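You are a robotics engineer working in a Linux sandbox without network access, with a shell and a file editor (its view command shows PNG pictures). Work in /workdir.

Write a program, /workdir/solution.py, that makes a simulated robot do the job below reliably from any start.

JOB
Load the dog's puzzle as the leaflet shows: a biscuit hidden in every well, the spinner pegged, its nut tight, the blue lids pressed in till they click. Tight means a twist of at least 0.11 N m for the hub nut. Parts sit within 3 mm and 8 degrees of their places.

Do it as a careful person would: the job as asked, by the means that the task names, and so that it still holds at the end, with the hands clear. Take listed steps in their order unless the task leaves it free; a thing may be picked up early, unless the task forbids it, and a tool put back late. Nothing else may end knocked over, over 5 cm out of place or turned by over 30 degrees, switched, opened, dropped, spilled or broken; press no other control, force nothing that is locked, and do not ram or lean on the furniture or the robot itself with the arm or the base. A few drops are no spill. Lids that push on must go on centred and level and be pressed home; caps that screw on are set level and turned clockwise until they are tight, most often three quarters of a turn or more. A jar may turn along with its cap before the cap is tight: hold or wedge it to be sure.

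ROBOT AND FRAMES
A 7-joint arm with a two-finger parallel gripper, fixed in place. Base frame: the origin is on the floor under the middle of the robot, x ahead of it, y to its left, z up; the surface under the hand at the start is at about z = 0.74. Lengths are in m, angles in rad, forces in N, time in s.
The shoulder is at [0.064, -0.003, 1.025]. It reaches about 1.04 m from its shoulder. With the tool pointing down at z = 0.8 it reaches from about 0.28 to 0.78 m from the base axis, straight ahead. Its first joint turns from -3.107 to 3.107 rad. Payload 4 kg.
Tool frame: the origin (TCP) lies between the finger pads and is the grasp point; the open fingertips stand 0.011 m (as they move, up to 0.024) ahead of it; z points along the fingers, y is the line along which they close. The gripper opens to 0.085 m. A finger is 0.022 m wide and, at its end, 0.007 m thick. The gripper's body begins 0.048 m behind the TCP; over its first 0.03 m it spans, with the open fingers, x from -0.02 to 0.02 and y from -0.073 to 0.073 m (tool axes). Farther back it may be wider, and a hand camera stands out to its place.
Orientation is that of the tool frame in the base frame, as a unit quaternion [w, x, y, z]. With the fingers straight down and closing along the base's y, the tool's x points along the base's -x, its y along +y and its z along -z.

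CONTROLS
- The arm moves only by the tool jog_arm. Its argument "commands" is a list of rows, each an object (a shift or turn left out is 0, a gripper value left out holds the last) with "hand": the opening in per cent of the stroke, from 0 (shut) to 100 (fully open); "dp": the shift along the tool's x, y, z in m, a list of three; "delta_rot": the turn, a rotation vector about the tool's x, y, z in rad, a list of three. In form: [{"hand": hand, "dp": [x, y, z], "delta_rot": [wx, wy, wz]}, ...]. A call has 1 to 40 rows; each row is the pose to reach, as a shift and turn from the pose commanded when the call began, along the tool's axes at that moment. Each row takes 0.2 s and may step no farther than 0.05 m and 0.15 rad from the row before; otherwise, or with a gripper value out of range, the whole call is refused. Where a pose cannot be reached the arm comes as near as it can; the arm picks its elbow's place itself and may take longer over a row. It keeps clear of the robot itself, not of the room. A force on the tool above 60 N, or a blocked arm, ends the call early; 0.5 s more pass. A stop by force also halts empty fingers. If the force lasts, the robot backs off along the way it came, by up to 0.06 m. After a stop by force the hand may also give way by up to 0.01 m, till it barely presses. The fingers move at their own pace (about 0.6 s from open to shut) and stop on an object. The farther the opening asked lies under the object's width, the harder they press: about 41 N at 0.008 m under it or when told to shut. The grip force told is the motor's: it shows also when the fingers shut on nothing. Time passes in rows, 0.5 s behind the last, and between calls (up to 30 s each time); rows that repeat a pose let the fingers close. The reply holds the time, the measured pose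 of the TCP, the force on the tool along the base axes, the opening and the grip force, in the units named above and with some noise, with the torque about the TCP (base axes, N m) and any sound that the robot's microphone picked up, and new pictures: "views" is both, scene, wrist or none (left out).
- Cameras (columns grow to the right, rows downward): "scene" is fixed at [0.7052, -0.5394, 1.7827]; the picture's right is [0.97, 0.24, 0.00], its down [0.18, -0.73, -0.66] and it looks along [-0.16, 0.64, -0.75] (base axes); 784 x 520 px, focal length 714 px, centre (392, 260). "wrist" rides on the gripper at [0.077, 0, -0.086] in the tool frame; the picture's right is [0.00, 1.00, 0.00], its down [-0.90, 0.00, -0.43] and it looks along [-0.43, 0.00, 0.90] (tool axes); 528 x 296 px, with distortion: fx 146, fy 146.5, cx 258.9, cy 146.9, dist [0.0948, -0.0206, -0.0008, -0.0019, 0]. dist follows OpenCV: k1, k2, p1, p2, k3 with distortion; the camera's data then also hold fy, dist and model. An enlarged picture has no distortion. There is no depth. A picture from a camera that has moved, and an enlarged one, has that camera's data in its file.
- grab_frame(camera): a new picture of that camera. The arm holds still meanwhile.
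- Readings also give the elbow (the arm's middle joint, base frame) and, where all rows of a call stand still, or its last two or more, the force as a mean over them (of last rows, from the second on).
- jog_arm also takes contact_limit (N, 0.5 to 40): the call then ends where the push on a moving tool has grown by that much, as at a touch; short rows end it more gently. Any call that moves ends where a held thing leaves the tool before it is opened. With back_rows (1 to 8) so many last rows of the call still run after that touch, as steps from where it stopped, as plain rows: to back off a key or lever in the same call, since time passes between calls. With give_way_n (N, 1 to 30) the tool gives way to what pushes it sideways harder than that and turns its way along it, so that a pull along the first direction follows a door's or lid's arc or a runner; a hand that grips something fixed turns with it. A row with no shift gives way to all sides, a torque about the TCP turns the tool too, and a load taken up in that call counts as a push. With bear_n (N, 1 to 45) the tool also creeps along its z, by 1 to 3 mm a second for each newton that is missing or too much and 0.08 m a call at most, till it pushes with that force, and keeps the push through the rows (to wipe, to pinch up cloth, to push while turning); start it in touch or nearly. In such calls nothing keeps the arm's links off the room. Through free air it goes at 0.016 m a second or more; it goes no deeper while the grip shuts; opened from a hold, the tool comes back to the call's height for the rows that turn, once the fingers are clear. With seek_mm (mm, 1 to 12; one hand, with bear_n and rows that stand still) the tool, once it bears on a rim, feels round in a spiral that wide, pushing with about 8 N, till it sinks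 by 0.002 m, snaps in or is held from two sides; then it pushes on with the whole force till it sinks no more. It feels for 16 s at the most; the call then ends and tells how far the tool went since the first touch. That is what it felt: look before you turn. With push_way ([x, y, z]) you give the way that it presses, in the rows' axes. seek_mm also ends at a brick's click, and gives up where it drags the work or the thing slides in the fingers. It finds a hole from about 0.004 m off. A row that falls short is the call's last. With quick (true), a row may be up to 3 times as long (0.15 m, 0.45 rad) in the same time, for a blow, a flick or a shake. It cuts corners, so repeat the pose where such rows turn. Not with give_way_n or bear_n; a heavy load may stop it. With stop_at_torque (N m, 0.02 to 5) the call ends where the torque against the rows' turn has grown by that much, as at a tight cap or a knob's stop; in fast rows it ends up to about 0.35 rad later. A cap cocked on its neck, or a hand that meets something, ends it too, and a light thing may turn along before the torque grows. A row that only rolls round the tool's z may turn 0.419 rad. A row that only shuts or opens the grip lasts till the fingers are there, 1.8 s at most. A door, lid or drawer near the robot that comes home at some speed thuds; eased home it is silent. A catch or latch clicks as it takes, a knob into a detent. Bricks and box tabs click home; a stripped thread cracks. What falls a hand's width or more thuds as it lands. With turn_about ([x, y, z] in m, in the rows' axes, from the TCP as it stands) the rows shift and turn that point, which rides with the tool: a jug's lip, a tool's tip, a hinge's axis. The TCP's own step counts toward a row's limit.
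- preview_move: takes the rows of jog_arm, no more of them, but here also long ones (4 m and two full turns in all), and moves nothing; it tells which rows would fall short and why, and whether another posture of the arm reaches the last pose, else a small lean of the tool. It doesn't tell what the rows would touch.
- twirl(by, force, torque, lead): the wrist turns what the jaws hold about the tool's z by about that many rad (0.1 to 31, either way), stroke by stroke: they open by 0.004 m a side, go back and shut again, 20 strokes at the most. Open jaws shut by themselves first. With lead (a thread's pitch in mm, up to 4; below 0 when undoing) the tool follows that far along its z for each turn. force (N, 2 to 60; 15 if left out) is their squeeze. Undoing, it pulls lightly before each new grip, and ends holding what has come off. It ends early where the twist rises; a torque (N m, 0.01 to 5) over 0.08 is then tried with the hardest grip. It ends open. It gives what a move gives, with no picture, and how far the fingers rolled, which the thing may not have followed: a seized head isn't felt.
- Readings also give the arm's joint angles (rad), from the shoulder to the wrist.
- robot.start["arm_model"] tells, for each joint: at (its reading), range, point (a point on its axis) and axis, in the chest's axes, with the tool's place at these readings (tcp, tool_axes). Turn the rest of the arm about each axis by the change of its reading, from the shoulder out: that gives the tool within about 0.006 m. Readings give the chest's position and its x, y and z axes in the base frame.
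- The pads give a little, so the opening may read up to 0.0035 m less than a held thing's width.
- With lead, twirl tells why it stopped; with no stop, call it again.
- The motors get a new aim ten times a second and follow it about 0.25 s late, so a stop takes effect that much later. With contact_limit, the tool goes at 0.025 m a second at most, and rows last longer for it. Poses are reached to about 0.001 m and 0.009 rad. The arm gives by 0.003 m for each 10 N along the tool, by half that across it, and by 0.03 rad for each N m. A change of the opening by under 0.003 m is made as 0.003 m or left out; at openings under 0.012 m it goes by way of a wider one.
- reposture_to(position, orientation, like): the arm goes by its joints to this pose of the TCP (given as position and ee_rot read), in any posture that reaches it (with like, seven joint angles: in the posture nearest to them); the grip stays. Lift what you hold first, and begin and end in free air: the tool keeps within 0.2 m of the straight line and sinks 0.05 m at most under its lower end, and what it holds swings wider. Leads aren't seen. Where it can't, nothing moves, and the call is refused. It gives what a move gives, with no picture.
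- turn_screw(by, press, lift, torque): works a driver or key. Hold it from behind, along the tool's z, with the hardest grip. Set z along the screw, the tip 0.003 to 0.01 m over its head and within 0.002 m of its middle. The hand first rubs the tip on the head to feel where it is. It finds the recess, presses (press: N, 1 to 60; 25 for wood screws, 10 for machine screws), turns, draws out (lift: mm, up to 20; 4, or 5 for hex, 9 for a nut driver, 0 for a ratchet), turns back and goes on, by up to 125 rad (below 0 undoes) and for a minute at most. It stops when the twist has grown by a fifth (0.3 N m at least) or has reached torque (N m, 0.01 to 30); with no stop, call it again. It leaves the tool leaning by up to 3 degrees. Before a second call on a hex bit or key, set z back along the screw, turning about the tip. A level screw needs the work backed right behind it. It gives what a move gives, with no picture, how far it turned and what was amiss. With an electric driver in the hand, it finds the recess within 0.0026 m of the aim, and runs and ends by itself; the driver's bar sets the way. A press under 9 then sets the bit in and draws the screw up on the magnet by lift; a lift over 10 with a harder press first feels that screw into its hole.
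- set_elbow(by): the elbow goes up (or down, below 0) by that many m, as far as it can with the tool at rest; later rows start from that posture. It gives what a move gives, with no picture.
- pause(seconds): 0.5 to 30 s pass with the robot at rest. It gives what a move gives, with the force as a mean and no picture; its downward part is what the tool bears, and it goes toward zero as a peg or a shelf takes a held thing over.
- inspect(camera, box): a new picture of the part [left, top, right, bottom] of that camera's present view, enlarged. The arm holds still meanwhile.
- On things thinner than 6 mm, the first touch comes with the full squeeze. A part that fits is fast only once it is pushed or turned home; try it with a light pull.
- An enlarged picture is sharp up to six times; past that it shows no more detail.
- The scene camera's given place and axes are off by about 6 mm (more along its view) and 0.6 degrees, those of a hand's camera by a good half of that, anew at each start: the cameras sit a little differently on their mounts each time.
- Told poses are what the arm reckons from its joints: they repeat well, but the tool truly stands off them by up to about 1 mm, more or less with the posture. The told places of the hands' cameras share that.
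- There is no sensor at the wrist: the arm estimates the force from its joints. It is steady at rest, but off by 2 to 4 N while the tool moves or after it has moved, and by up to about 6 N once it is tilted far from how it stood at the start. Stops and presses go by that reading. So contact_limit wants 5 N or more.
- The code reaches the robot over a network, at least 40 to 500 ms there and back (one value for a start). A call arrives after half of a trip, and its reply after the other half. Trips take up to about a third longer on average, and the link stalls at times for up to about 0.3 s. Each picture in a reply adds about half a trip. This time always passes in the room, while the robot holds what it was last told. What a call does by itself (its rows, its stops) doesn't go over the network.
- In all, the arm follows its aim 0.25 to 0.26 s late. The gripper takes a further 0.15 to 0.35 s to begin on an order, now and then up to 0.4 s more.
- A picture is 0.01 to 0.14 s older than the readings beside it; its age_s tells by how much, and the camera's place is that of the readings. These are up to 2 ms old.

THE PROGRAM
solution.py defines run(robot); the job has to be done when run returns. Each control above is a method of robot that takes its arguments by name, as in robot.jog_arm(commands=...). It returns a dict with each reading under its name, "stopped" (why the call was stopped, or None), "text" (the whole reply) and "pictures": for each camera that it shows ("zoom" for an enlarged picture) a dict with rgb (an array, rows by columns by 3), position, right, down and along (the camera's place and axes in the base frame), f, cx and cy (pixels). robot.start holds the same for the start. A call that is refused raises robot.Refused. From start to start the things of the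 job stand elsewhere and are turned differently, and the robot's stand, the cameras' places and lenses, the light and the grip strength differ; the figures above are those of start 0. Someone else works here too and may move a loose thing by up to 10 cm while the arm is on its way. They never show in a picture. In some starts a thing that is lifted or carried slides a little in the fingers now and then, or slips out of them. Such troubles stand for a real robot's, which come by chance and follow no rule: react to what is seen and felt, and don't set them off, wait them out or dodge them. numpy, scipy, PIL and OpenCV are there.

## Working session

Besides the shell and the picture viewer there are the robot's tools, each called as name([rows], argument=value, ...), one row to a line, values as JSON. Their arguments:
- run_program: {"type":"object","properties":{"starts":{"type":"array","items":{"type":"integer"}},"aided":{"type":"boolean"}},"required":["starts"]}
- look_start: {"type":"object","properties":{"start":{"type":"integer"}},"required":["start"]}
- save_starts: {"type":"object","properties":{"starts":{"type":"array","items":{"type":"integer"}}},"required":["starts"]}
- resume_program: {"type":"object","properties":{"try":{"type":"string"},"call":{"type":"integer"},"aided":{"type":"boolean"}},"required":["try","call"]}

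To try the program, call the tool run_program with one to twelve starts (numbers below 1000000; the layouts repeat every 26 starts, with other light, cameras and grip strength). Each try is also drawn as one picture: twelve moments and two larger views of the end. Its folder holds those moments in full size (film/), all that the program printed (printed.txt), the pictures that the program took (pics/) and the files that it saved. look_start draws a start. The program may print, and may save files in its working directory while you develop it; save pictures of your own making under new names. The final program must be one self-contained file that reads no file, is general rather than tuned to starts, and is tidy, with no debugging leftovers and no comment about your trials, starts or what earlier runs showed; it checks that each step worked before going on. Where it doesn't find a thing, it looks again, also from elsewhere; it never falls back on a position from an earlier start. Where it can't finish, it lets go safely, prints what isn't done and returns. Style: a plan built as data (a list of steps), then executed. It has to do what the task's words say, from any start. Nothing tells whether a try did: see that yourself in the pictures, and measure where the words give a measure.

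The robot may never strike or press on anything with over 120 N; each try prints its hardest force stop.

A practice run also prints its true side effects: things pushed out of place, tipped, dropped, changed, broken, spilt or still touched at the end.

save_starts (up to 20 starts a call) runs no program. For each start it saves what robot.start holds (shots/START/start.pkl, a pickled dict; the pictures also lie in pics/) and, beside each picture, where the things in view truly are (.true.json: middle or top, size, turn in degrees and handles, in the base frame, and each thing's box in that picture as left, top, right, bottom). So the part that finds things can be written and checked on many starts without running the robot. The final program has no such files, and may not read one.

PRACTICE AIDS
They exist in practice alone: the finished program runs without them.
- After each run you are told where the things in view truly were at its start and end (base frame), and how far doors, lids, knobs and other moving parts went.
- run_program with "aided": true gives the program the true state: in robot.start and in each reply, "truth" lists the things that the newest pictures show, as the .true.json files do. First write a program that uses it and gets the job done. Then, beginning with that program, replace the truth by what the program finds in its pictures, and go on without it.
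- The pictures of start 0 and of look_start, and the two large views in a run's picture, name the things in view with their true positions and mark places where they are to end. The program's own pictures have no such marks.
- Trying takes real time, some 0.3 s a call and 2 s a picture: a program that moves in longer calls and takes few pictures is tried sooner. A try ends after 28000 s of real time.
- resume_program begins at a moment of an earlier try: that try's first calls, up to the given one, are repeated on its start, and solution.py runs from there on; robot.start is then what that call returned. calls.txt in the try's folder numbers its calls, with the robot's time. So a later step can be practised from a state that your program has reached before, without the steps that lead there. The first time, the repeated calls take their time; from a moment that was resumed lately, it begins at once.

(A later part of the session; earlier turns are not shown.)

```bash
cd /workdir; sed -n 1,340p src/50_job.py
```

```text
# ------------------------------------------------------------------------------------------------------------ job

# The hand's turn, its height over the board and its lean.
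CALIBRATION = ((2.6, 0.16, 0), (1.4, 0.11, 0), (0, 0.13, 0), (0, 0.12, 0.35), (-1.4, 0.11, 0), (-2.6, 0.16, 0))
# The camera's places (along the table, across it), its height, the hand's turns to choose from, and its lean.
SURVEYS = ((((-0.17, -0.24), (0, -0.16), (0.17, -0.24)), 0.43, (0,), 0.45),
           (((0.26, -0.06), (0, -0.12), (-0.26, -0.06)), 0.36, (-2.4, 2.4, np.pi), 0.25),
           (((-0.27, -0.14), (0, -0.25), (0.27, -0.14)), 0.36, (0,), 0.45))
# Where a part may come to lie on the board: the place along it, the level, and how far round there.
BOARD_LEVELS = ((0, 0, 0.16), (0.065, -0.008, 0.08), (-0.072, 0.01, 0.056))
TOUCH = 7               # N; the least push that the arm tells from its own noise
DIP = 1.3               # mm; a part that gets this much lower than on the rim has gone in
GIVE = 0.3 * MM         # how far the arm gives for each newton
NUT_TORQUE = 0.18       # N m; well over the 0.11 that counts as tight


@dataclass(frozen=True, eq=False)
class Seat:
    """Where a part belongs, in the board's frame and in mm."""
    kind: Kind
    spot: tuple
    level: float            # of its underside when it is home
    entry: float            # of its underside where it meets the rim
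    let_go: float           # of its underside, at the most, when it is in
    play: float = 0.5       # how far it may be off sideways and still go in
    run_in: float = 0.0     # where along the board it is put in, to be slid home from there

    def pose(self, level=None):
        return pose(np.array([*self.spot, self.level if level is None else level]) * MM)


class Job:
    """The things that the steps of the plan do."""

    def __init__(self, robot):
        self.arm = Arm(robot)
        self.room = None
        self.held = None            # the part in the fingers, in the tool's frame
        self.grip_gap = 0.0         # the opening at which the fingers last closed; 0 once they have let go
        self.ruled_out = []         # parts that a close look did not confirm
        self.missing = []           # parts that have moved, fallen or toppled from there and are to be looked for
        self.strays = set()         # the kinds of which a part has been lost, and may lie anyhow or in a seat
        self.clicks_before = {}     # for each lid's seat, how many clicks had been heard when its turn came
        self.surveys = 0

    # Moving

    def balls(self):
        return np.vstack([hand_balls(self.arm.gap), held_balls(self.held)])

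    def travel(self, goal, gap=None):
        arm = self.arm
        if gap is not None and abs(gap - arm.gap) > 3 * MM:
            arm.open_to(gap)
        if not np.allclose(goal, arm.aim, atol=1 * MM):
            for joints in find_way(self.room, arm.aim, goal, self.balls()):
                came_from = joints_for(arm.aim)
                if not arm.swing(joints):
                    self.check_hold()
                    why = arm.stopped
                    self.room.bumps.append(arm.tool[:3, 3])
                    arm.swing(came_from)
                    raise Trouble(f'the arm stopped on its way: {why}')
            arm.rest()
        self.check_hold()

    def rise(self):
        """Straight up to the height for travel."""
        arm = self.arm
        wanting = self.room.table + TRAVEL - lowest_of(arm.aim, self.balls())
        if wanting > 5 * MM:
            arm.move(shifted(arm.aim, UP * wanting), 8 * MM)

    def lower(self, target, start):
        """Straight down onto target: briskly to start above it, then by touch. Returns whether nothing was met."""
        arm = self.arm
        if not arm.move(shifted(target, start * UP), 4 * MM, contact_limit=2 * TOUCH):
            return False
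        return arm.move(shifted(target, (arm.aim - arm.tool)[:3, 3] * (1, 1, 0)), 1 * MM, contact_limit=TOUCH)

    def travel_over(self, part, grip):
        self.travel(shifted(grip, self.room.rise(part.pose)), part.handle.width + 2 * PLAY)

    def go_over(self, point, yaws=YAWS[::3], aside=0.0):
        """Takes the hand's camera over a point for a close look."""
        self.travel(vantage(self.room, np.r_[point[:2], self.room.table], 0.23, yaws, 0.15, aside))

    # Finding the board and the obstacles

    def covers(self):
        """The parts that may hide something of the board."""
        parts = [part for part in self.room.parts_in_board() if part.kind is not BISCUIT]
        parts += [self.held.moved(self.arm.tool)] if self.held else []
        return [solid for part in parts for solid in part.solids()]

    def look_at_board(self, board):
        return self.arm.look(apply(board, block((-0.155, 0.155), (-0.09, 0.09), [0])))

    def fit_board(self, guess):
        matcher = board_matcher(self.look_at_board(guess), self.covers())
        board, shares = fit_pose([matcher], guess, (0.005, 0.005, 1e-5, 1e-5, 1e-5, 0.05), np.array([4, 2, 1, 1]) * MM)
        return board if shares[0] > 0.6 else None

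    def follow_board(self):
        """Measures where the board is now, from here or else from above. Returns whether all is as expected."""
        room, before = self.room, self.room.board
        board = self.fit_board(before)
        if board is not None:
            room.board = board
            return apart(board, before) < 3 * MM
        for roll in (0, 1.5, -1.5):
            self.travel(vantage(room, before[:3, 3] - 0.05 * room.place[:3, 1], 0.27, [azimuth(before[:3, 3]) + roll], 0.4))
            found, _ = search_board(self.arm.look(), before[2, 3], before[:3, 3], 0.3)
            room.board = level_at(found, before[2, 3])
            board = self.fit_board(room.board)
            room.board = before if board is None else board
            if board is not None:
                return False
        raise Trouble('the board is not to be seen')

    def find_board(self):
        """Finds the board in the scene camera's picture and takes the hand to its near side."""
        arm = self.arm
        picture = arm.robot.grab_frame(camera='scene')['pictures']['scene']
        board, share = search_board(View(picture, Mount(told_camera(picture))), BOARD_TOP, (0.3, 0), 0.85)
        if share < 0.3:
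            raise Trouble('the board is not to be seen')
        self.room = Room(level_at(board, BOARD_TOP))
        home = self.room.home
        raised = shifted(arm.aim, UP * max(0, home[2] - arm.aim[2, 3]))
        arm.jog(line(arm.aim, raised, 0.03) + line(raised, shifted(raised, home - raised[:3, 3]), 0.04), 0)
        arm.swing(joints_for(self.room.at_home(arm.joints)))

    def fit_camera(self, views):
        """Fits the camera's place on the hand and the board's pose to pictures of the board."""
        room, self.arm.mount.frame = self.room, CAMERA_MOUNT
        guess, _ = search_board(views[3], BOARD_TOP, room.board[:3, 3], 0.28)
        board, shares = fit_mount(views, level_at(guess, BOARD_TOP))
        if shares.min() < 0.7:
            raise Trouble('the pictures of the board do not agree')
        room.board = level_at(board, board[2, 3])

    def measure_room(self):
        """Looks at the board from all round to get to know the camera, and from high up to find the obstacles too."""
        room, close, wide = self.room, [], []
        middle = room.board[:3, 3]
        place = SHOULDER + heading(azimuth(middle)) * min(radius_of(middle) - 0.07, 0.62)
        side = np.copysign(1, self.arm.joints[6])
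        for roll, height, lean in CALIBRATION:
            self.travel(tool_pose([*place[:2], middle[2] + height], azimuth(middle) + side * roll, lean))
            close.append(self.look_at_board(room.board))
        self.fit_camera(close)
        for spot in ((0.16, -0.09), (0, -0.05), (-0.16, -0.09)):
            self.travel(vantage(room, apply(room.place, (*spot, 0)), 0.39, [yaw_of(room.place) + np.pi / 2], 0.45), 0)
            close.append(self.look_at_board(room.board))
            wide.append(self.arm.look())
        self.fit_camera(close)
        room.slabs, room.jars = find_slabs(wide, room.board), find_jars(wide, room.board)

    # Finding the parts

    def doubts(self, part):
        return sum(part.is_at(other) for other in self.ruled_out)

    def least_share(self, part):
        """How well a part has to fit to count as seen.

        A biscuit is faint on the table, a well looks rather like one, and the end of a lying nut mirrors the table.
        """
        if part.kind is BISCUIT:
            return 0.68 if self.room.on_board(part) else 0.45
        return 0.5 if part.kind is NUT and not part.upright() else 0.6

    def note_loose(self, parts):
        room = self.room
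        for part in sorted(parts, key=lambda part: -part.share):
            known = any(part.is_at(other) for other in room.loose + room.parts_in_board())
            if room.in_bounds(part) and not known and (part.share > 0.75 or not self.doubts(part)):
                room.loose.append(part)

    def search_table(self, kind, views, grid, tipped):
        self.note_loose(find_parts(kind, views, grid, self.room.table, self.room.big_solids() + self.covers(), tipped))

    def search_board_top(self, kind):
        """Looks from three places for a part that has fallen on the board, other than down into a well."""
        room, views, parts = self.room, [], []
        for along in (-0.11, 0.11, 0):
            self.travel(vantage(room, apply(room.place, (along, -0.09, 0)), 0.25, [yaw_of(room.place) + np.pi / 2], 0.4), 0)
            views.append(self.look_at_board(room.board))
        self.follow_board()
        for x, level, half in BOARD_LEVELS:
            middle = apply(room.board, (x, 0, level))
            parts += [part for part in find_parts(kind, views, Grid(middle, half + kind.radius + 0.01, 2 * MM), middle[2], [], True)
                      if room.on_board(part) and norm((part.middle() - middle)[:2]) < half]
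        self.note_loose([part for part in parts if part.share > 0.6 and part.middle()[2] > room.board[2, 3] - 3 * MM])

    def survey(self, kinds=KINDS):
        """Looks the table over, each time from other places."""
        arm, room = self.arm, self.room
        spots, height, turns, lean = SURVEYS[self.surveys % len(SURVEYS)]
        yaws = yaw_of(room.place) + np.pi / 2 + np.array(turns)
        tiles = []
        for spot in spots:
            self.travel(vantage(room, apply(room.place, (*spot, -BOARD_THICKNESS)), height, yaws, lean), 0)
            for u, v in ((-1, -1), (-1, 1), (1, -1), (1, 1)):
                rays = [(-0.04 * u, -0.04 * v - 0.35, 1), (1.08 * u, 0.6 * v - 0.35, 1)]
                tiles.append(arm.look(apply(arm.tool @ CAMERA_MOUNT, rays)))
        for kind in kinds:
            self.search_table(kind, tiles, Grid(room.place[:3, 3], 0.56, 2 * MM), self.surveys > 0)
            if kind in self.strays:
                self.search_board_top(kind)
        self.surveys += 1
        if self.surveys == 1:
            room.near_edge = min([room.across(part) for part in room.loose if part.share > 0.6], default=-np.inf) - 0.1

    def search_near(self, lost):
        """Looks from two sides for a part near where it was last known."""
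        room, point, views = self.room, np.r_[lost.middle()[:2], self.room.table], []
        for side in (1, -1):
            yaws = azimuth(point) + side * np.array([0.8, 1.4, 2.0])
            self.travel(vantage(room, point, 0.3, yaws, 0.15, 0.08), 0)
            views.append(self.arm.look(point + block((-0.16, 0.16), (-0.16, 0.16), [0])))
        if lost.kind in self.strays and apart(lost.pose, room.board) < 0.3:
            self.search_board_top(lost.kind)
        self.search_table(lost.kind, views, Grid(point, 0.22, 2 * MM), True)

    def choose(self, kind, seat):
        """The loose part of this kind that is surest and easiest to bring to the seat, but first one on the board."""
        room = self.room
        while self.missing:
            self.search_near(self.missing.pop())
        if not any(part.kind is kind and self.doubts(part) < 2 for part in room.loose):
            self.survey([kind])
        parts = [part for part in room.loose if part.kind is kind]
        if not parts:
            self.ruled_out.clear()
            raise Trouble(f'no {kind.name} is to be seen')
        return min(parts, key=lambda part: min(best_grip(room, part, seat)[0], 30) + 60 * max(0, 0.75 - part.share)
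                   + 20 * self.doubts(part) - 30 * room.on_board(part))

    def lose(self, part, why):
        """Gives up a part as fallen near there."""
        self.missing.append(part)
        self.strays.add(part.kind)
        raise Trouble(f'the {part.kind.name} {why}')

    def rule_out(self, part, why):
        """Strikes a loose part off the list. It may have been moved, so it is looked for anew if it had been seen well."""
        self.room.loose.remove(part)
        if part.share > 0.55 and not self.doubts(part):
            self.missing.append(part)
        self.ruled_out.append(part)
        raise Trouble(f'the {part.kind.name} {why}')

    def adopt(self, part, found, views):
        """Puts a close measurement in the place of what was known of a loose part, if it shows that part."""
        newest, least = refit(found, views[-1:], 1 * MM, 0.1 * MM, 0.002), self.least_share(found)
        if found.share < least or newest.share < 0.85 * least or not has_colour(found, views[-1:]):
            self.rule_out(part, 'is not where it was seen')
        part.pose, part.share, part.handle = found.pose, found.share, found.handle

    def examine(self, part, seat):
        """Measures a loose part from above the way it is likely to be gripped; from a second side too if in doubt."""
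        arm, room, kind = self.arm, self.room, part.kind
        grip = best_grip(room, part, seat)[1]
        if grip is None:
            self.go_over(part.middle())
        else:
            self.travel_over(part, grip)
        xy, level = part.middle()[:2], room.level_under(part)
        views = [arm.look(part.surroundings(0.02))]
        found = fit_resting(kind, views, xy, level)
        if found.share > 0.35 and (found.share < 0.7 or not found.upright() or kind in self.strays):
            self.go_over(found.middle(), hand_yaw(arm.aim) + np.array([-2, -1.5, -1, 1, 1.5, 2]), 0.07)
            views.append(arm.look(found.surroundings(0.02)))
            found = fit_resting(kind, views, found.middle()[:2], level)
        self.adopt(part, found, views)
        return views

    def settle(self, part, views):
        """Fits a loose part closely, with a preference for the level of what it stands on."""
        if not part.upright():
            return refit(part, views, 2 * MM, 1 * MM, 0.1)
        guess = part.moved(pose(UP * (self.room.level_under(part) - part.bottom())))
        return refit(guess, views, 2 * MM, 0.3 * MM, 0.002)

    # Gripping and carrying

    def close_on(self, part, grip):
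        """Goes down round a part and grips it. Returns whether that has worked."""
        arm, width = self.arm, part.handle.width
        if not self.lower(grip, 6 * MM):
            if arm.tool[2, 3] > grip[2, 3] + 5 * MM:
                return False
            arm.move(shifted(arm.aim, 1.5 * MM * UP))
        arm.open_to(width - (5 if part.kind is BISCUIT else 8) * MM)
        self.grip_gap = arm.gap
        return abs(arm.gap - width + 0.5 * MM) < 3 * MM

    def drag_free(self, part):
        """Drags a part away from what keeps the fingers from getting round it; then it is to be looked for."""
        arm = self.arm
        self.room.loose.remove(part)
        self.ruled_out.append(part)
        tool, way = best_drag(self.room, part)
        self.travel(shifted(tool, self.room.rise(part.pose)), 0)
        self.lower(shifted(tool, -1 * MM * UP), 7 * MM)
        arm.bear(6, [arm.aim] * 2 + line(arm.aim, shifted(arm.aim, way), 2 * MM))
        self.lose(part, 'was dragged away from where it could not be gripped')

    def pick(self, part, seat):
        arm, room, kind = self.arm, self.room, part.kind
        views = self.examine(part, seat)
        grip = best_grip(room, part, seat)[1]
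        if grip is None:
            self.drag_free(part)
        self.travel_over(part, grip)
        top = np.vstack(part.solids())[:, 2].max()
        near = shifted(grip, UP * (top + 8 * MM - lowest_of(grip, self.balls())))
        if not arm.move(near, 5 * MM, contact_limit=2 * TOUCH):
            raise Trouble(f'something is in the way over the {kind.name}')
        before = part.middle()
        views.append(arm.look(part.surroundings(0.02)))
        self.adopt(part, self.settle(part, views), views)
        if not self.close_on(part, shifted(grip, part.middle() - before)):
            self.rule_out(part, 'did not get between the fingers')
        view = arm.look(part.surroundings())
        found = self.settle(part, [view])
        self.held = (found if found.share > 0.7 else part).moved(inv(view.carrier))
        room.loose.remove(part)
        flat = part.upright() and abs(part.bottom() - room.table) < 2 * MM
        if not room.on_board(part):
            room.free.append((np.r_[part.middle()[:2], part.bottom()], 0 if flat else 5))
        self.rise()
        self.check_hold()

    def check_hold(self):
        if self.held and self.arm.gap < self.grip_gap - 2.5 * MM:
            part, self.held = self.held.moved(self.arm.tool), None
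            self.lose(part, 'has slipped out of the fingers')
```

```bash
cd /workdir; sed -n 341,700p src/50_job.py; cat src/60_run.py
```

```text
    def measure_held(self):
        """Measures the part in the fingers anew. Returns whether it sits there much as it did."""
        arm, held = self.arm, self.held
        view = arm.look(held.moved(arm.tool).surroundings())
        still, slid = fit_held(held, view, 0.3 * MM, 0.003), find_slide(held, view)
        slide = inv(held.pose) @ slid.pose
        if slid.share > max(0.55, still.share + 0.06) and (norm(slide[:3, 3]) > 1.5 * MM or tilt_of(slide) > 0.04):
            self.held = slid
        elif still.share > 0.7:
            self.held = still
        return self.held is not slid

    def set_down(self):
        """Stands the held part on the table, to be gripped anew."""
        room = self.room
        self.measure_held()
        tool = best_rest(room, self.held)
        if tool is None:
            raise Trouble(f'there is no room to put the {self.held.kind.name} down')
        self.travel(shifted(tool, UP * TRAVEL))
        self.lower(shifted(tool, -1 * MM * UP), 7 * MM)
        self.check_hold()
        part = self.held.moved(self.arm.tool)
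        if tilt_of(part.pose) < 0.3:
            room.loose.append(resting(part.kind, part.middle(), part.bottom()))
        else:
            self.missing.append(part)
        self.let_go()

    def ease(self):
        """Takes the push off."""
        arm = self.arm
        if arm.force[2] > TOUCH:
            arm.move(shifted(arm.aim, UP * GIVE * (arm.force[2] - 3)), 3 * MM)

    def release(self):
        arm, self.held = self.arm, None
        if self.grip_gap:
            self.ease()
            arm.open_to(max(arm.gap, self.grip_gap + PLAY))
            arm.aim, self.grip_gap = arm.tool, 0.0

    def let_go(self):
        self.release()
        self.rise()

    # Setting in

    def held_place(self):
        """Where the middle of the held part's underside is in the board's frame, in mm."""
        return (inv(self.room.board) @ self.arm.tool @ self.held.pose)[:3, 3] / MM

    def hover_over(self, seat):
        """Carries the held part over its seat, till board and part are as expected. Returns the pose that seats it."""
        room = self.room
        for _ in range(4):
            goal = room.board @ seat.pose(seat.let_go)
            cost, tool = best_seating(room, self.held, goal)
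            if cost == np.inf:
                raise Trouble(f'the {seat.kind.name} can not be set in as it is held')
            self.travel(shifted(tool, room.rise(goal)))
            seated = inv(room.board) @ tool @ self.held.pose
            if self.measure_held() and self.follow_board():
                return room.board @ shifted(seated, np.array([seat.run_in, 0, -seat.let_go]) * MM) @ inv(self.held.pose)
        raise Trouble(f'the {seat.kind.name} or the board keeps moving')

    def peck(self, seat, aside):
        """Brings the held part down on its seat's rim, steering by the readings. Returns the level that it gets to."""
        arm = self.arm
        for height in (2.6, 1.9, 1.3, 0.8):
            miss = self.room.board[:3, :3] @ (np.r_[seat.spot + aside, seat.entry + height] - self.held_place()) * MM
            arm.jog([shifted(arm.aim, miss if height > 2 else (*miss[:2], -0.6 * MM))])
        arm.jog(line(arm.aim, shifted(arm.aim, -4.5 * MM * UP), 1 * MM))
        self.check_hold()
        return self.held_place()[2]

    def feel_in(self, seat):
        """Pecks round the seat, farther and farther out, till the part dips clearly under the rim."""
        rim, levels = seat.entry - 1.2, {}
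        for fresh in range(18):
            k = next((k for k, level in levels.items() if level < rim - DIP), fresh)
            levels[k] = self.peck(seat, seat.play * np.sqrt(k) * heading(2.4 * k)[:2] + (seat.run_in, 0))
            if levels[k] < rim - DIP:
                return True
            rim = max(rim, levels[k])
            self.arm.jog([shifted(self.arm.aim, 6 * MM * UP)])
        return False

    def push_down(self, seat):
        """Bears lightly on the held part till it is down, with a wiggle wherever it sticks."""
        arm, level, sticks = self.arm, self.held_place()[2], 0
        while level > seat.let_go and sticks < 4:
            wiggle = [shifted(arm.aim, 1 * MM * heading(a)) for a in np.arange(9) * np.pi / 4] if sticks else []
            arm.bear(10, wiggle + [arm.aim] * 3)
            self.check_hold()
            level, before = self.held_place()[2], level
            sticks = sticks + 1 if level > before - 1 else 0

    def set_in(self, seat):
        """Lowers the held part into its seat. Returns whether it is in."""
        arm = self.arm
        tool = self.hover_over(seat)
        if seat.kind is BISCUIT:
            self.lower(shifted(tool, UP * (seat.let_go - 2) * MM), 6 * MM)
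        elif arm.move(shifted(tool, UP * (seat.entry + 4) * MM), 3 * MM, contact_limit=2 * TOUCH) and self.feel_in(seat):
            self.push_down(seat)
        else:
            self.check_hold()
            return False
        self.check_hold()
        return self.held_place()[2] <= seat.let_go

    def slide_home(self, seat):
        """Slides the held part along the track to its place, steering by the readings."""
        self.ease()
        for _ in range(4):
            wanting = seat.spot[0] - self.held_place()[0]
            if abs(wanting) > 0.8:
                self.arm.move(shifted(self.arm.aim, self.room.board[:3, 0] * np.clip(wanting, -4, 4) * MM), 2 * MM)

    def bring(self, seat):
        """Fetches a part and sets it into the seat; it is gripped anew on the way where that has to be."""
        room = self.room
        for _ in range(4):
            goal = room.board @ seat.pose(seat.let_go)
            if self.held is None:
                self.pick(self.choose(seat.kind, goal), goal)
            if best_seating(room, self.held, goal)[0] < np.inf:
                break
            self.set_down()
        else:
            raise Trouble(f'no grip brings the {seat.kind.name} to its seat')
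        for _ in range(2):
            if self.set_in(seat):
                room.seated[seat] = Part(seat.kind, seat.pose())
                return
            self.rise()
        raise Trouble(f'the {seat.kind.name} does not go in')

    # Checking

    def see_seated(self, seat, overhead=False):
        """The part in this seat as it looks from here, or else from above, in the board's frame."""
        room, kind = self.room, seat.kind
        if overhead or kind is SPINNER:
            self.go_over((room.board @ seat.pose())[:3, 3])
            if not self.follow_board():
                self.go_over((room.board @ seat.pose())[:3, 3])
        home = Part(kind, room.board @ seat.pose())
        views = [self.arm.look(home.surroundings(0.02))]
        floor = room.board[2, 3] + (9.5 if kind is PEG else -0.5) * MM
        matcher = top_matcher if kind is BISCUIT else partial(part_matcher, floor=floor)
        levels = (seat.level, seat.let_go - 1) if kind in (NUT, LID) else (seat.level,)
        found = clearest(refit(turned, views, slack * MM, 2 * MM, 0.02, matcher) for level in levels for slack in (1.5, 4)
                         for turned in turns_of(Part(kind, room.board @ seat.pose(level)), views))
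        part = found.moved(inv(room.board))
        if (found.share > (0.72 if kind is BISCUIT else 0.55) and apart(part.pose, seat.pose()) < 2.8 * MM and part.upright()
                and seat.level - 3.5 < part.pose[2, 3] / MM < max(levels) + (6 if kind is SLIDER else 3.5)
                and has_colour(found, views, min(floor, apply(found.pose, kind.height * UP)[2]))):
            room.seated[seat] = part
            room.loose = [other for other in room.loose if not other.is_at(found)]
            return part
        room.seated.pop(seat, None)
        return None if overhead or kind is SPINNER else self.see_seated(seat, True)

    def confirm(self, seat, overhead=False):
        if self.see_seated(seat, overhead) is None:
            self.lose(Part(seat.kind, self.room.board @ seat.pose(0)), 'is not in its seat')

    def lay_flat(self, seat):
        """If the well under the camera holds a biscuit, that is not lying flat: it gets a push."""
        arm, room = self.arm, self.room
        home = Part(BISCUIT, room.board @ seat.pose())
        views = [arm.look(home.surroundings(0.02))]
        if has_colour(home, views):
            biscuit = clearest(refit(resting(BISCUIT, home.middle(), home.bottom(), np.pi / 2, way), views, 2 * MM, 1 * MM, 0.02)
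                               for way in YAWS[:18:2])
            tool, way = best_push(room, biscuit, seat.spot not in SPINNER_WELLS)
            self.travel(shifted(tool, room.rise(home.pose)), 0)
            self.lower(tool, 8 * MM)
            under = shifted(arm.aim, way / 5 - 2 * MM * UP)
            arm.jog(line(arm.aim, under, 1 * MM) + line(under, shifted(under, 0.8 * way), 1.5 * MM), contact_limit=2 * TOUCH)
            raise Trouble('a biscuit stood on edge in the well')

    def found_in(self, seat):
        """Whether a part sits in the seat already: one that was put there, or one that has fallen in."""
        if self.held or not (seat in self.room.seated or seat.kind in self.strays):
            return False
        if not self.see_seated(seat, True) and seat.kind is BISCUIT:
            self.lay_flat(seat)
        return seat in self.room.seated

    # The steps

    def place(self, seat):
        if not self.found_in(seat):
            self.bring(seat)
            if seat.run_in:
                self.slide_home(seat)
            self.let_go()
            self.confirm(seat)

    def regrip(self, seat, grip=None):
        """Grips a part that sits in its seat."""
        room = self.room
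        part = room.seated[seat].moved(room.board)
        grip = best_grip(room, part, leans=LEANS[abs(LEANS) < part.kind.most_lean])[1] if grip is None else grip
        if grip is None:
            raise Trouble(f'the {part.kind.name} is out of reach')
        self.travel_over(part, grip)
        before = room.board
        if not self.follow_board():
            raise Trouble('the board has moved')
        if not self.close_on(part, room.board @ inv(before) @ grip):
            raise Trouble(f'the {part.kind.name} did not get between the fingers')

    def line_up(self, seat):
        """Turns the spinner on its stud till its small hole lies over the board's."""
        arm, room = self.arm, self.room
        for _ in range(5):
            self.confirm(seat)
            turn = -yaw_of(room.seated[seat].pose)
            if abs(turn) < 0.025:
                return
            hub = room.board @ seat.pose()
            turns = [hub @ spin(share * turn) @ inv(hub) for share in np.linspace(0, 1, int(abs(turn) / 0.1) + 3)]
            grips = [grip_at(Part(SPINNER, hub), yaw, lean) for yaw in YAWS for lean in (0, 0.15)]
            costs = sum(room.costs([by @ grip for grip in grips], SPINNER.standing.width + PLAY, room.rise(hub), Part(SPINNER, hub))
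                        for by in turns)
            if costs.min() == np.inf:
                raise Trouble('the spinner is out of reach')
            self.regrip(seat, grips[costs.argmin()])
            hub = room.board @ seat.pose()
            arm.jog([hub @ spin(share * turn) @ inv(hub) @ arm.aim for share in np.r_[np.linspace(0, 1, len(turns)), 1, 1]])
            self.let_go()
        raise Trouble('the spinner does not line up')

    def hold_in(self, seat):
        """Sets a part into its seat and keeps hold of it, or grips the one that sits there. Returns its level."""
        if self.found_in(seat):
            self.regrip(seat)
            return self.room.seated[seat].pose[2, 3] / MM
        self.bring(seat)
        self.held = None
        return seat.let_go

    def catch_thread(self, seat):
        """Turns the nut in the fingers while it bears on the stud, so that it stays on when they open."""
        arm, stud = self.arm, self.room.board @ seat.pose()
        arm.bear(8, [arm.aim] * 5)
        rolls = np.linspace(0, np.clip(arm.joints[6] - JOINT_LOWS[6], 0, 2), 16)
        arm.bear(8, [stud @ spin(-roll) @ inv(stud) @ arm.aim for roll in np.r_[rolls, rolls[-1], rolls[-1]]])

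    def screw_on(self, seat):
        arm, room = self.arm, self.room
        if self.hold_in(seat) > seat.level + 4:
            self.catch_thread(seat)
        self.release()
        spot = (room.board @ seat.pose(seat.level + 8))[:3, 3] + UP * fingertip(NUT.standing.width)
        for _ in range(6):
            arm.move(tool_pose(spot, hand_yaw(arm.aim)), 2 * MM)
            arm.twirl(by=12, force=20, torque=NUT_TORQUE, lead=1.0)
            if arm.stopped:
                break
        tight = 'torque asked for' in arm.text
        self.rise()
        self.confirm(seat)
        if not tight or room.seated[seat].pose[2, 3] / MM > seat.level + 4:
            raise Trouble('the nut is not down tight')

    def press_in(self, seat):
        arm = self.arm
        before = self.clicks_before.setdefault(seat, arm.clicks)
        if arm.clicks == before:
            self.hold_in(seat)
        for force in (15, 25, 35, 45, 45):
            if arm.clicks == before:
                arm.bear(force)
        if arm.clicks == before:
            arm.move(shifted(arm.aim, -UP * GIVE * (53 - arm.force[2])), 1 * MM)
        self.let_go()
        if arm.clicks == before:
            self.confirm(seat)
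            raise Trouble('the lid does not click')
        self.room.seated[seat] = Part(LID, seat.pose())

    def recover(self):
        """After a mishap: frees the hand and takes it up."""
        if self.held:
            self.check_hold()
            self.rise()
            self.set_down()
        elif self.room:
            self.let_go()

    def stand_back(self):
        self.travel(self.room.at_home(self.arm.joints))

    def give_up(self):
        """Lays down what is still in the fingers, right where the hand is, and draws back."""
        if self.held:
            self.lower(shifted(self.arm.aim, UP * (self.room.table - self.held.moved(self.arm.tool).bottom())), 6 * MM)
            self.let_go()
        if self.room:
            self.stand_back()


# ----------------------------------------------------------------------------------------------------------- plan

ATTEMPTS = 16


@dataclass(frozen=True)
class Step:
    what: str
    action: object
    arguments: tuple = ()
    rests_on: object = None     # an earlier step that is made sure of before this one is tried again


def make_plan():
    """The leaflet's steps, in its order."""
    def biscuits(wells, level, where):
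        return [Step(f'put a biscuit into {where} well {number}', Job.place, (Seat(BISCUIT, well, level, 0, 1),))
                for number, well in enumerate(wells, 1)]

    spinner = Seat(SPINNER, STUD, 0, 25.5, 2, play=0.28)
    peg = Seat(PEG, PEG_HOLE, -16.3, 9.5, -14.5)
    nut = Seat(NUT, STUD, 25.5, 35, 33.8)
    sliders = [Seat(SLIDER, well, -8, 0, -6, run_in=run_in) for well, run_in in zip(TRACK_WELLS, (4, -4))]
    lids = [Seat(LID, well, -8, 0, -2.5) for well in LID_WELLS]
    spinner_on = Step('put the spinner on its stud', Job.place, (spinner,))
    lined_up = Step('line the spinner up', Job.line_up, (spinner,), spinner_on)
    pegged = Step('peg the spinner', Job.place, (peg,), lined_up)
    covered = [Step(f'cover track well {number} with a slider', Job.place, (seat,)) for number, seat in enumerate(sliders, 1)]
    return [
        Step('find the board', Job.find_board),
        Step('measure the board and what stands round it', Job.measure_room),
        Step('look the table over', Job.survey),
        *biscuits(SPINNER_WELLS, -16, 'spinner'),
        spinner_on,
        lined_up,
        pegged,
        Step('screw the nut on tight', Job.screw_on, (nut,)),
        *biscuits(TRACK_WELLS, -24, 'track'),
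        *covered,
        *biscuits(LID_WELLS, -24, 'lid'),
        *[Step(f'press blue lid {number} in', Job.press_in, (seat,)) for number, seat in enumerate(lids, 1)],
        *[Step(f'check again: {step.what}', Job.confirm, (*step.arguments, True), step) for step in (pegged, *covered)],
        Step('take the hand away', Job.stand_back),
    ]


def carry_out(job, step, refused):
    """Tries a step till it has worked; returns whether it has."""
    for _ in range(ATTEMPTS):
        try:
            step.action(job, *step.arguments)
            return True
        except (Trouble, refused) as trouble:
            print(f'{step.what}: {trouble}')
        with suppress(Trouble, refused):
            job.recover()
        if step.rests_on and not carry_out(job, step.rests_on, refused):
            break
    return False


def run(robot):
    job, plan = Job(robot), make_plan()
    while plan and carry_out(job, plan[0], robot.Refused):
        plan.pop(0)
    if plan:
        with suppress(Trouble, robot.Refused):
            job.give_up()
    print('Not done: ' + '; '.join(step.what for step in plan) if plan else 'The puzzle is loaded.')
```

```bash
cd /workdir; cat dev/trace.py dev/drops.py dev/lib.py dev/mkres.py dev/build.py dev/tr.sh
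```

```text
import pickle as _pk, time as _t, sys as _sys, traceback as _tb
np.set_printoptions(precision=3,suppress=True,linewidth=200)
_LOG=[]; _J=[None]; _D=[0]; _T=[0.0]; _OUT=[]
def _p(*a): _OUT.append('  '*_D[0]+' '.join(str(x) for x in a))
def _mm(f): return f'{(f[:3,3]*1000).round(1)} {np.degrees(turn_of(f)).round(1)}'
def _show(x):
    if isinstance(x,Part): return f'<{x.kind.name} {_mm(x.pose)} {x.share:.2f}>'
    if isinstance(x,Seat): return f'{x.kind.name}@{x.spot}'
    if isinstance(x,Kind): return x.name
    if isinstance(x,np.ndarray) and x.shape==(4,4): return _mm(x)
    if isinstance(x,list): return f'[{len(x)}]'
    if callable(x): return ''
    if isinstance(x,float): return f'{x:.4f}'
    return str(x)
def _wrap(name,quiet_in=False):
    f=getattr(Job,name)
    def g(self,*a,**k):
        _J[0]=self; old=list(self.room.loose) if self.room else []
        if not quiet_in: _p(f'{name}',*[_show(x) for x in a],f't={_T[0]:.0f} call={_N[0]}')
        _D[0]+=1; n0=_N[0]
        try: r=f(self,*a,**k)
        finally: _D[0]-=1
        if name=='adopt': _p('adopt',_show(a[1]),_true(a[1]))
        elif name=='fit_board': _p('fit_board',None if r is None else _mm(inv(a[0])@r))
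        elif name in('search_table','search_board_top'):
            for q in self.room.loose:
                if q not in old: _p('   ',_show(q),_true(q) if self.surveys>0 else '')
        elif name=='measure_room':
            _p('    slabs',[(_mm(s.foot),round(s.half_length,2),round(np.degrees(s.slope))) for s in self.room.slabs],'jars',np.array(self.room.jars))
        elif name=='fit_camera': _p('board',_mm(self.room.board),'mount',_mm(inv(CAMERA_MOUNT)@self.arm.mount.frame))
        elif name=='pick' and self.held: _p('held',_mm(self.held.pose@pose(turn=(np.pi,0,0))),'gap',self.arm.gap,'lean',round(np.pi-tilt_of(self.arm.tool),2))
        elif name=='peck': _p('peck',a[1].round(2),_rel(),'F',self.arm.force)
        elif name=='measure_held': _p('measure_held ->',r,_mm(self.held.pose@pose(turn=(np.pi,0,0))),round(self.held.share,2),_true(self.held.moved(self.arm.tool)))
        elif name=='see_seated': _p('see_seated ->',_show(r),_true(r.moved(self.room.board)) if r else '')
        elif name=='lower': _p('lower',r,'off',_mm(inv(a[0])@self.arm.tool),'part',_rel())
        elif r is not None and name!='hover_over': _p(name,'->',_show(r))
        return r
    setattr(Job,name,g)
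def _rel():
    j=_J[0]
    return _mm(inv(j.room.board)@j.arm.tool@j.held.pose) if j and j.held else ''
_TR=[None]
_NM={'dog biscuit':'biscuit','spinner lid':'spinner','lock peg':'peg','square slider':'slider','hub nut':'nut','pop lid':'blue lid'}
def _true(part):
    if not _TR[0]: return ''
    ts=_TR[0]['things'] if isinstance(_TR[0],dict) else _TR[0]
    c=[t for t in ts if _NM.get(t['name'])==part.kind.name and 'centre' in t]
    if not c: return 'true: none'
    t=min(c,key=lambda t:norm(np.array(t['centre'])-part.middle()))
    return f"true-est {((np.array(t['centre'])-part.middle())*1000).round(1)} tilt {t.get('tilt')}"
_QUIET=('search_table','peck','push_down','adopt','fit_board','lower','measure_held','see_seated','choose','feel_in','found_in')
_SKIP=('least_share','travel_over','doubts','ease','release','rule_out','hold_in','travel','rise','covers','look_at_board','check_hold','held_place','follow_board','bring','confirm','let_go','hover_over','balls','go_over','note_loose','lose','examine','settle','close_on','found_in','push_down')
for _n in [n for n,v in vars(Job).items() if callable(v) and not n.startswith('_') and n not in _SKIP]: _wrap(_n,_n in _QUIET)
_N=[0]
class _Spy:
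    def __init__(s,r): s.r=r; s.start=r.start; s.Refused=r.Refused
    def __getattr__(s,name):
        f=getattr(s.r,name)
        def g(**k):
            _N[0]+=1
            try: r=f(**k)
            except s.Refused as e: _p('REFUSED',name,e); raise
            _T[0]=r.get('time_s',_T[0])
            if r.get('truth'): _TR[0]=r['truth']
            extra=[l for l in r['text'].split('\n') if l and not l.startswith(('time_s','position','ee_rot','force','mean force','torque','finger_gap','gripper_force','joint','elbow','chest'))]
            if name not in ('inspect','grab_frame') and (extra or 'bear_n' in k):
                j=_J[0]
                if j: c=j.arm.clicks; j.arm.note(r); j.arm.clicks=c
                _p('!',_N[0],name,{a:b for a,b in k.items() if a not in('commands','position','orientation','like','push_way')},'F',r['force'],'gap',r['finger_gap'],_rel(),'[S]' if r.get('stopped') else '',' | '.join(extra).replace("the force on the tool changed by as much as was asked; the commanded pose now lies on the row's line, as far along as the tool got",'touch')[:400])
            return r
        return g
_look=Arm.look
def _look2(self,*a,**k):
    v=_look(self,*a,**k); fr=_sys._getframe(1); tag=fr.f_code.co_name
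    if tag=='look_at_board': tag=_sys._getframe(2).f_code.co_name; tag={'measure_room':'calibrate'}.get(tag,tag)
    tag={'survey':'tile','measure_room':'wide'}.get(tag,tag)
    j=_J[0]; v.number=len(_LOG)
    _LOG.append(dict(tag=tag,jpg=cv2.imencode('.png',v.rgb)[1],f=v.focal,c=v.centre,carrier=v.carrier,gap=self.gap,board=j.room.board,call=_N[0],
        held=(j.held.kind.name,j.held.pose) if j.held else None,seated=[(p.kind.name,p.pose) for p in j.room.seated.values()],truth=_TR[0],loose=[(p.kind.name,p.pose) for p in j.room.loose]))
    _p(f'#{v.number} {tag}') if tag not in('tile','wide','calibrate','fit_board') else None
    return v
Arm.look=_look2
_fp=fit_pose
def fit_pose(*a,**k):
    r=_fp(*a,**k); c=_sys._getframe(1).f_code.co_name
    if c in('fit_board',): _p(f'#{len(_LOG)-1} shares',r[1])
    return r
_fs=find_slide
def find_slide(held,view):
    r=_fs(held,view); _p('slide',_mm(inv(held.pose)@r.pose),round(r.share,2)); return r
_ad=Job.adopt
def _ad2(self,part,found,views):
    try: return _ad(self,part,found,views)
    except Trouble: _p('rejected',_show(found),'colour',has_colour(found,views[-1:]),_true(found)); raise
Job.adopt=_ad2
_fm=fit_mount
def fit_mount(*a):
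    r=_fm(*a); _p('mount shares',r[1]); return r
_ls=Job.lose
def _ls2(self,part,why): _p('lose',_show(part),why); return _ls(self,part,why)
Job.lose=_ls2
_SNAP=[]; _PLAN=[None]
def _part(p): return (p.kind.name,p.pose.tolist(),float(p.share),(p.handle.waist,p.handle.width,p.handle.reach))
def _seat(s): return (s.kind.name,s.spot)
_co=carry_out
def _snap(job,step):
    r=job.room
    if r: _SNAP.append(dict(call=_N[0],what=step.what,near_edge=float(max(r.near_edge,-9)),board=r.board.tolist(),place=r.place.tolist(),home=r.home.tolist(),mount=job.arm.mount.frame.tolist(),
        slabs=[(s.foot.tolist(),float(s.half_length),float(s.slope)) for s in r.slabs],jars=np.array(r.jars).tolist(),loose=[_part(p) for p in r.loose],
        seated=[(_seat(s),_part(p)) for s,p in r.seated.items()],free=[(a.tolist(),b) for a,b in r.free],held=_part(job.held) if job.held else None,grip_gap=float(job.grip_gap),
        ruled_out=[_part(p) for p in job.ruled_out],missing=[_part(p) for p in job.missing],strays=[k.name for k in job.strays],
        clicks_before=[(_seat(s),n) for s,n in job.clicks_before.items()],surveys=job.surveys,clicks=int(job.arm.clicks),aim=job.arm.aim.tolist()))
_mp=make_plan
def make_plan():
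    plan=_mp()
    for step in plan:
        def act(job,*a,_f=step.action,_s=step):
            _snap(job,_s); return _f(job,*a)
        object.__setattr__(step,'action',act)
    return plan
_print=print
def print(*a): _p('PRINT',*a)
_run=run
def run(robot):
    t0=_t.time()
    try: _run(_Spy(robot))
    except Exception: _p('CRASH',_tb.format_exc())
    j=_J[0]
    if j is None: _print('\n'.join(_OUT)); return
    _pk.dump(_SNAP,open('snaps.pkl','wb')); _pk.dump(dict(log=_LOG,mount=j.arm.mount.frame,board=j.room.board if j.room else None),open('log.pkl','wb'))
    open('trace.txt','w').write('\n'.join(_OUT)+f'\nreal {_t.time()-t0:.0f}\n')
    _print('\n'.join(l.strip()[:150] for l in _OUT if 'PRINT' in l or 'CRASH' in l)[-200:])
# practice only: lets one part of each kind fall, to try the recovery
_DROP={'biscuit':[1,4],'peg':[0],'nut':[0],'slider':[0],'blue lid':[1],'spinner':[0]}
_SEEN={}; _RNG=[None]
_hv=Job.set_in
def _hv2(self,seat):
    if _RNG[0] is None: _RNG[0]=np.random.default_rng(int(abs(self.room.board[0,3]*1e6)))
    rng=_RNG[0]; seats=_SEEN.setdefault(seat.kind.name,[]); arm,room=self.arm,self.room
    if seat not in seats:
        seats.append(seat)
        if len(seats)-1 in _DROP[seat.kind.name] and (seat.kind is not SPINNER or rng.random()<0.4):
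            over=rng.random()<0.5
            if over:
                goal=room.board@seat.pose(seat.let_go); tool=shifted(best_seating(room,self.held,goal)[1],room.rise(goal))
                to=tool[:3,3]+(arm.aim[:3,3]-tool[:3,3])/norm(arm.aim[:3,3]-tool[:3,3])*rng.uniform(0,0.07)
                tool=shifted(tool,to-tool[:3,3])
            else:
                tool=shifted(arm.aim,UP*0.03)
                if seat.kind is not SPINNER:
                    tools=[tool_pose(tool[:3,3],y,0.9) for y in YAWS]; c=room.costs(tools,0.05,0*UP)
                    if c.min()<np.inf: tool=tools[c.argmin()]
            with suppress(Trouble):
                self.travel(tool)
                _p('PRINT HOOK drops the',seat.kind.name,'over the board' if over else 'over the table')
                w=self.held.handle.width; arm.open_to(0.05); arm.open_to(w-0.008)
            self.check_hold()
    return _hv(self,seat)
Job.set_in=_hv2
import pickle,json,time,glob,sys,os
exec(''.join(open(p).read() for p in sorted(glob.glob('/workdir/src/*.py'))))
sys.path.insert(0,'/workdir/dev')
from montage import montage
np.set_printoptions(precision=4,suppress=True,linewidth=220)
SURVEYS={int(p.split('start')[-1]):p for p in sorted(glob.glob('/workdir/runs/009_*')+glob.glob('/workdir/runs/010_*'))}
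def unpack(l,mount):
    return View(dict(rgb=cv2.imdecode(l['jpg'],1),f=l['f'],cx=l['c'][0],cy=l['c'][1]),mount,l['carrier'],[apply(l['carrier'],s) for s in hand_solids(l['gap'])])
def survey(i):
    d=pickle.load(open(SURVEYS[i]+'/log.pkl','rb')); m=Mount(d['mount'])
    V={}
    for l in d['log']: V.setdefault(l['tag'],[]).append(unpack(l,m))
    return d['board'],V
def truth(i): return json.load(open(f'/workdir/shots/{i}/pics/000_scene.true.json'))['things']
def bgr(v): return np.ascontiguousarray(v.rgb[...,::-1])
NAMES={'dog biscuit':BISCUIT,'spinner lid':SPINNER,'lock peg':PEG,'square slider':SLIDER,'hub nut':NUT,'pop lid':LID}
def true_parts(i):
    out=[]
    for line_ in open(SURVEYS[i]+'/printed.txt'): pass
    return [(NAMES[t['name']],t) for t in truth(i) if t['name'] in NAMES]
def load(run):
    d=pickle.load(open(glob.glob(f'/workdir/runs/{run}*')[0]+'/log.pkl','rb')); m=Mount(d['mount'])
    for l in d['log']: l['view']=unpack(l,m)
    return d
def draw(v,frame,solids,rims=None,k=2,im=None):
    im=cv2.resize(bgr(v),None,fx=k,fy=k,interpolation=cv2.INTER_CUBIC) if im is None else im
    px=outline_samples(v,frame,solids)[1] if solids else np.zeros((0,2))
    if rims is not None and len(rims): px=np.vstack([px,rim_samples(v,frame,np.vstack(rims))[1]])
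    for u in px.clip(-1e4,1e4): cv2.circle(im,tuple(int(round(x*16)) for x in (u+0.5)*k-0.5),14,(255,0,255),-1,cv2.LINE_AA,4)
    return im
def label(im,t):
    im=im.copy(); cv2.putText(im,str(t),(4,16),0,0.5,(0,0,0),3); cv2.putText(im,str(t),(4,16),0,0.5,(0,255,255),1); return im
KIND={k.name:k for k in KINDS}
def show(d,idx,cols=3,scale=1.0,marks=True,k=1):
    ims=[]
    for i in idx:
        l=d['log'][i]; v=l['view']; im=cv2.resize(bgr(v),None,fx=k,fy=k,interpolation=cv2.INTER_CUBIC)
        if marks and l.get('held'):
            kk=KIND[l['held'][0]]; im=draw(v,v.carrier@l['held'][1],kk.solids,kk.rims,k,im)
        ims.append(label(im,f"{i} {l['tag']}"))
    montage(ims,cols,'/workdir/tmp/m.png',scale)
def crop(v,part,text='',size=400,k=4,margin=0.008,edges=True,matcher=None):
    kind=part.kind; frame=part.pose
    im=draw(v,frame,kind.solids,kind.rims,k)
    if edges:
        e=(matcher or part_matcher)(v,kind)(frame,1*MM); px=v.project(apply(frame,e.points))-e.misses(frame)[:,None]*e.across
        for u in px: cv2.circle(im,tuple(int(round(x*16)) for x in (u+0.5)*k-0.5),16,(0,255,0),-1,cv2.LINE_AA,4)
    c=(v.project(part.middle())*k); h=int(v.scale(part.middle())*(max(kind.radius,kind.height/2)+margin)*k)
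    im=cv2.getRectSubPix(im,(2*h,2*h),(float(c[0]),float(c[1])))
    return label(cv2.resize(im,(size,size),interpolation=cv2.INTER_AREA),text)
# python dev/mkres.py RUN CALL [LAST_STEP_WORDS] [extra hook files] : practice program that goes on from a snapshot
import sys,pickle,subprocess,glob
run,call=sys.argv[1],int(sys.argv[2]); last=sys.argv[3] if len(sys.argv)>3 else ''
snaps=pickle.load(open(glob.glob(f'/workdir/runs/{run}*')[0]+'/snaps.pkl','rb'))
st=[s for s in snaps if s['call']<=call][-1]; print('resume at call',st['call'],st['what'])
st=repr(st).replace('np.float64','float')
open('/tmp/exp_state.py','w').write(f'_ST={st}\n_LAST={last!r}\n'+'''
def run(robot):
    robot.start=dict(robot.pause(seconds=0.5),pictures=robot.grab_frame(camera='wrist')['pictures'])
    job,plan,S=Job(robot),make_plan(),_ST; K={k.name:k for k in KINDS}
    part=lambda t:Part(K[t[0]],np.array(t[1]),t[2],Handle(*t[3]))
    seats={(s.arguments[0].kind.name,s.arguments[0].spot):s.arguments[0] for s in plan if s.arguments}
    job.room=r=Room(np.array(S['board'])); r.place,r.home=np.array(S['place']),np.array(S['home']); job.arm.mount.frame=np.array(S['mount']); r.near_edge=S.get('near_edge',-0.33)
    r.slabs=[Slab(np.array(a),b,c) for a,b,c in S['slabs']]; r.jars=[tuple(j) for j in S['jars']]; r.loose=[part(p) for p in S['loose']]
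    r.seated={seats[s]:part(p) for s,p in S['seated']}; r.free=[(np.array(a),b) for a,b in S['free']]
    job.held=part(S['held']) if S['held'] else None; job.grip_gap=S['grip_gap']; job.ruled_out=[part(p) for p in S['ruled_out']]; job.missing=[part(p) for p in S['missing']]
    job.strays={K[n] for n in S['strays']}; job.clicks_before={seats[s]:n for s,n in S['clicks_before']}; job.surveys=S['surveys']; job.arm.clicks=S['clicks']; job.arm.aim=np.array(S['aim'])
    while plan[0].what!=S['what']: plan.pop(0)
    while plan and carry_out(job,plan[0],robot.Refused):
        if _LAST and _LAST in plan.pop(0).what: print('stopped as asked'); return
        elif not _LAST: plan.pop(0)
    print('left',len(plan))
''')
subprocess.run(['python','/workdir/dev/build.py','/tmp/exp_state.py','/workdir/dev/trace.py',*sys.argv[4:]])
import sys,glob
def build(parts,extra=()):
    s=''.join(open(p).read() for p in parts)
    for e in extra: s=s.rstrip('\n')+'\n\n\n'+open(e).read()
    open('/workdir/solution.py','w').write(s.rstrip('\n')+'\n')
if __name__=='__main__':
    build(sorted(glob.glob('/workdir/src/*.py')),sys.argv[1:])
#!/bin/bash
# short trace of a run
grep -v -E '^ *#[0-9]+ |adopt|choose|^ *pick |measure_held -> True|lower True|fit_board \[|^ *set_in|^ *slide |feel_in -> True|^    <|bear_n.: 10' /workdir/runs/$1*/trace.txt | cut -c1-${2:-200}
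```

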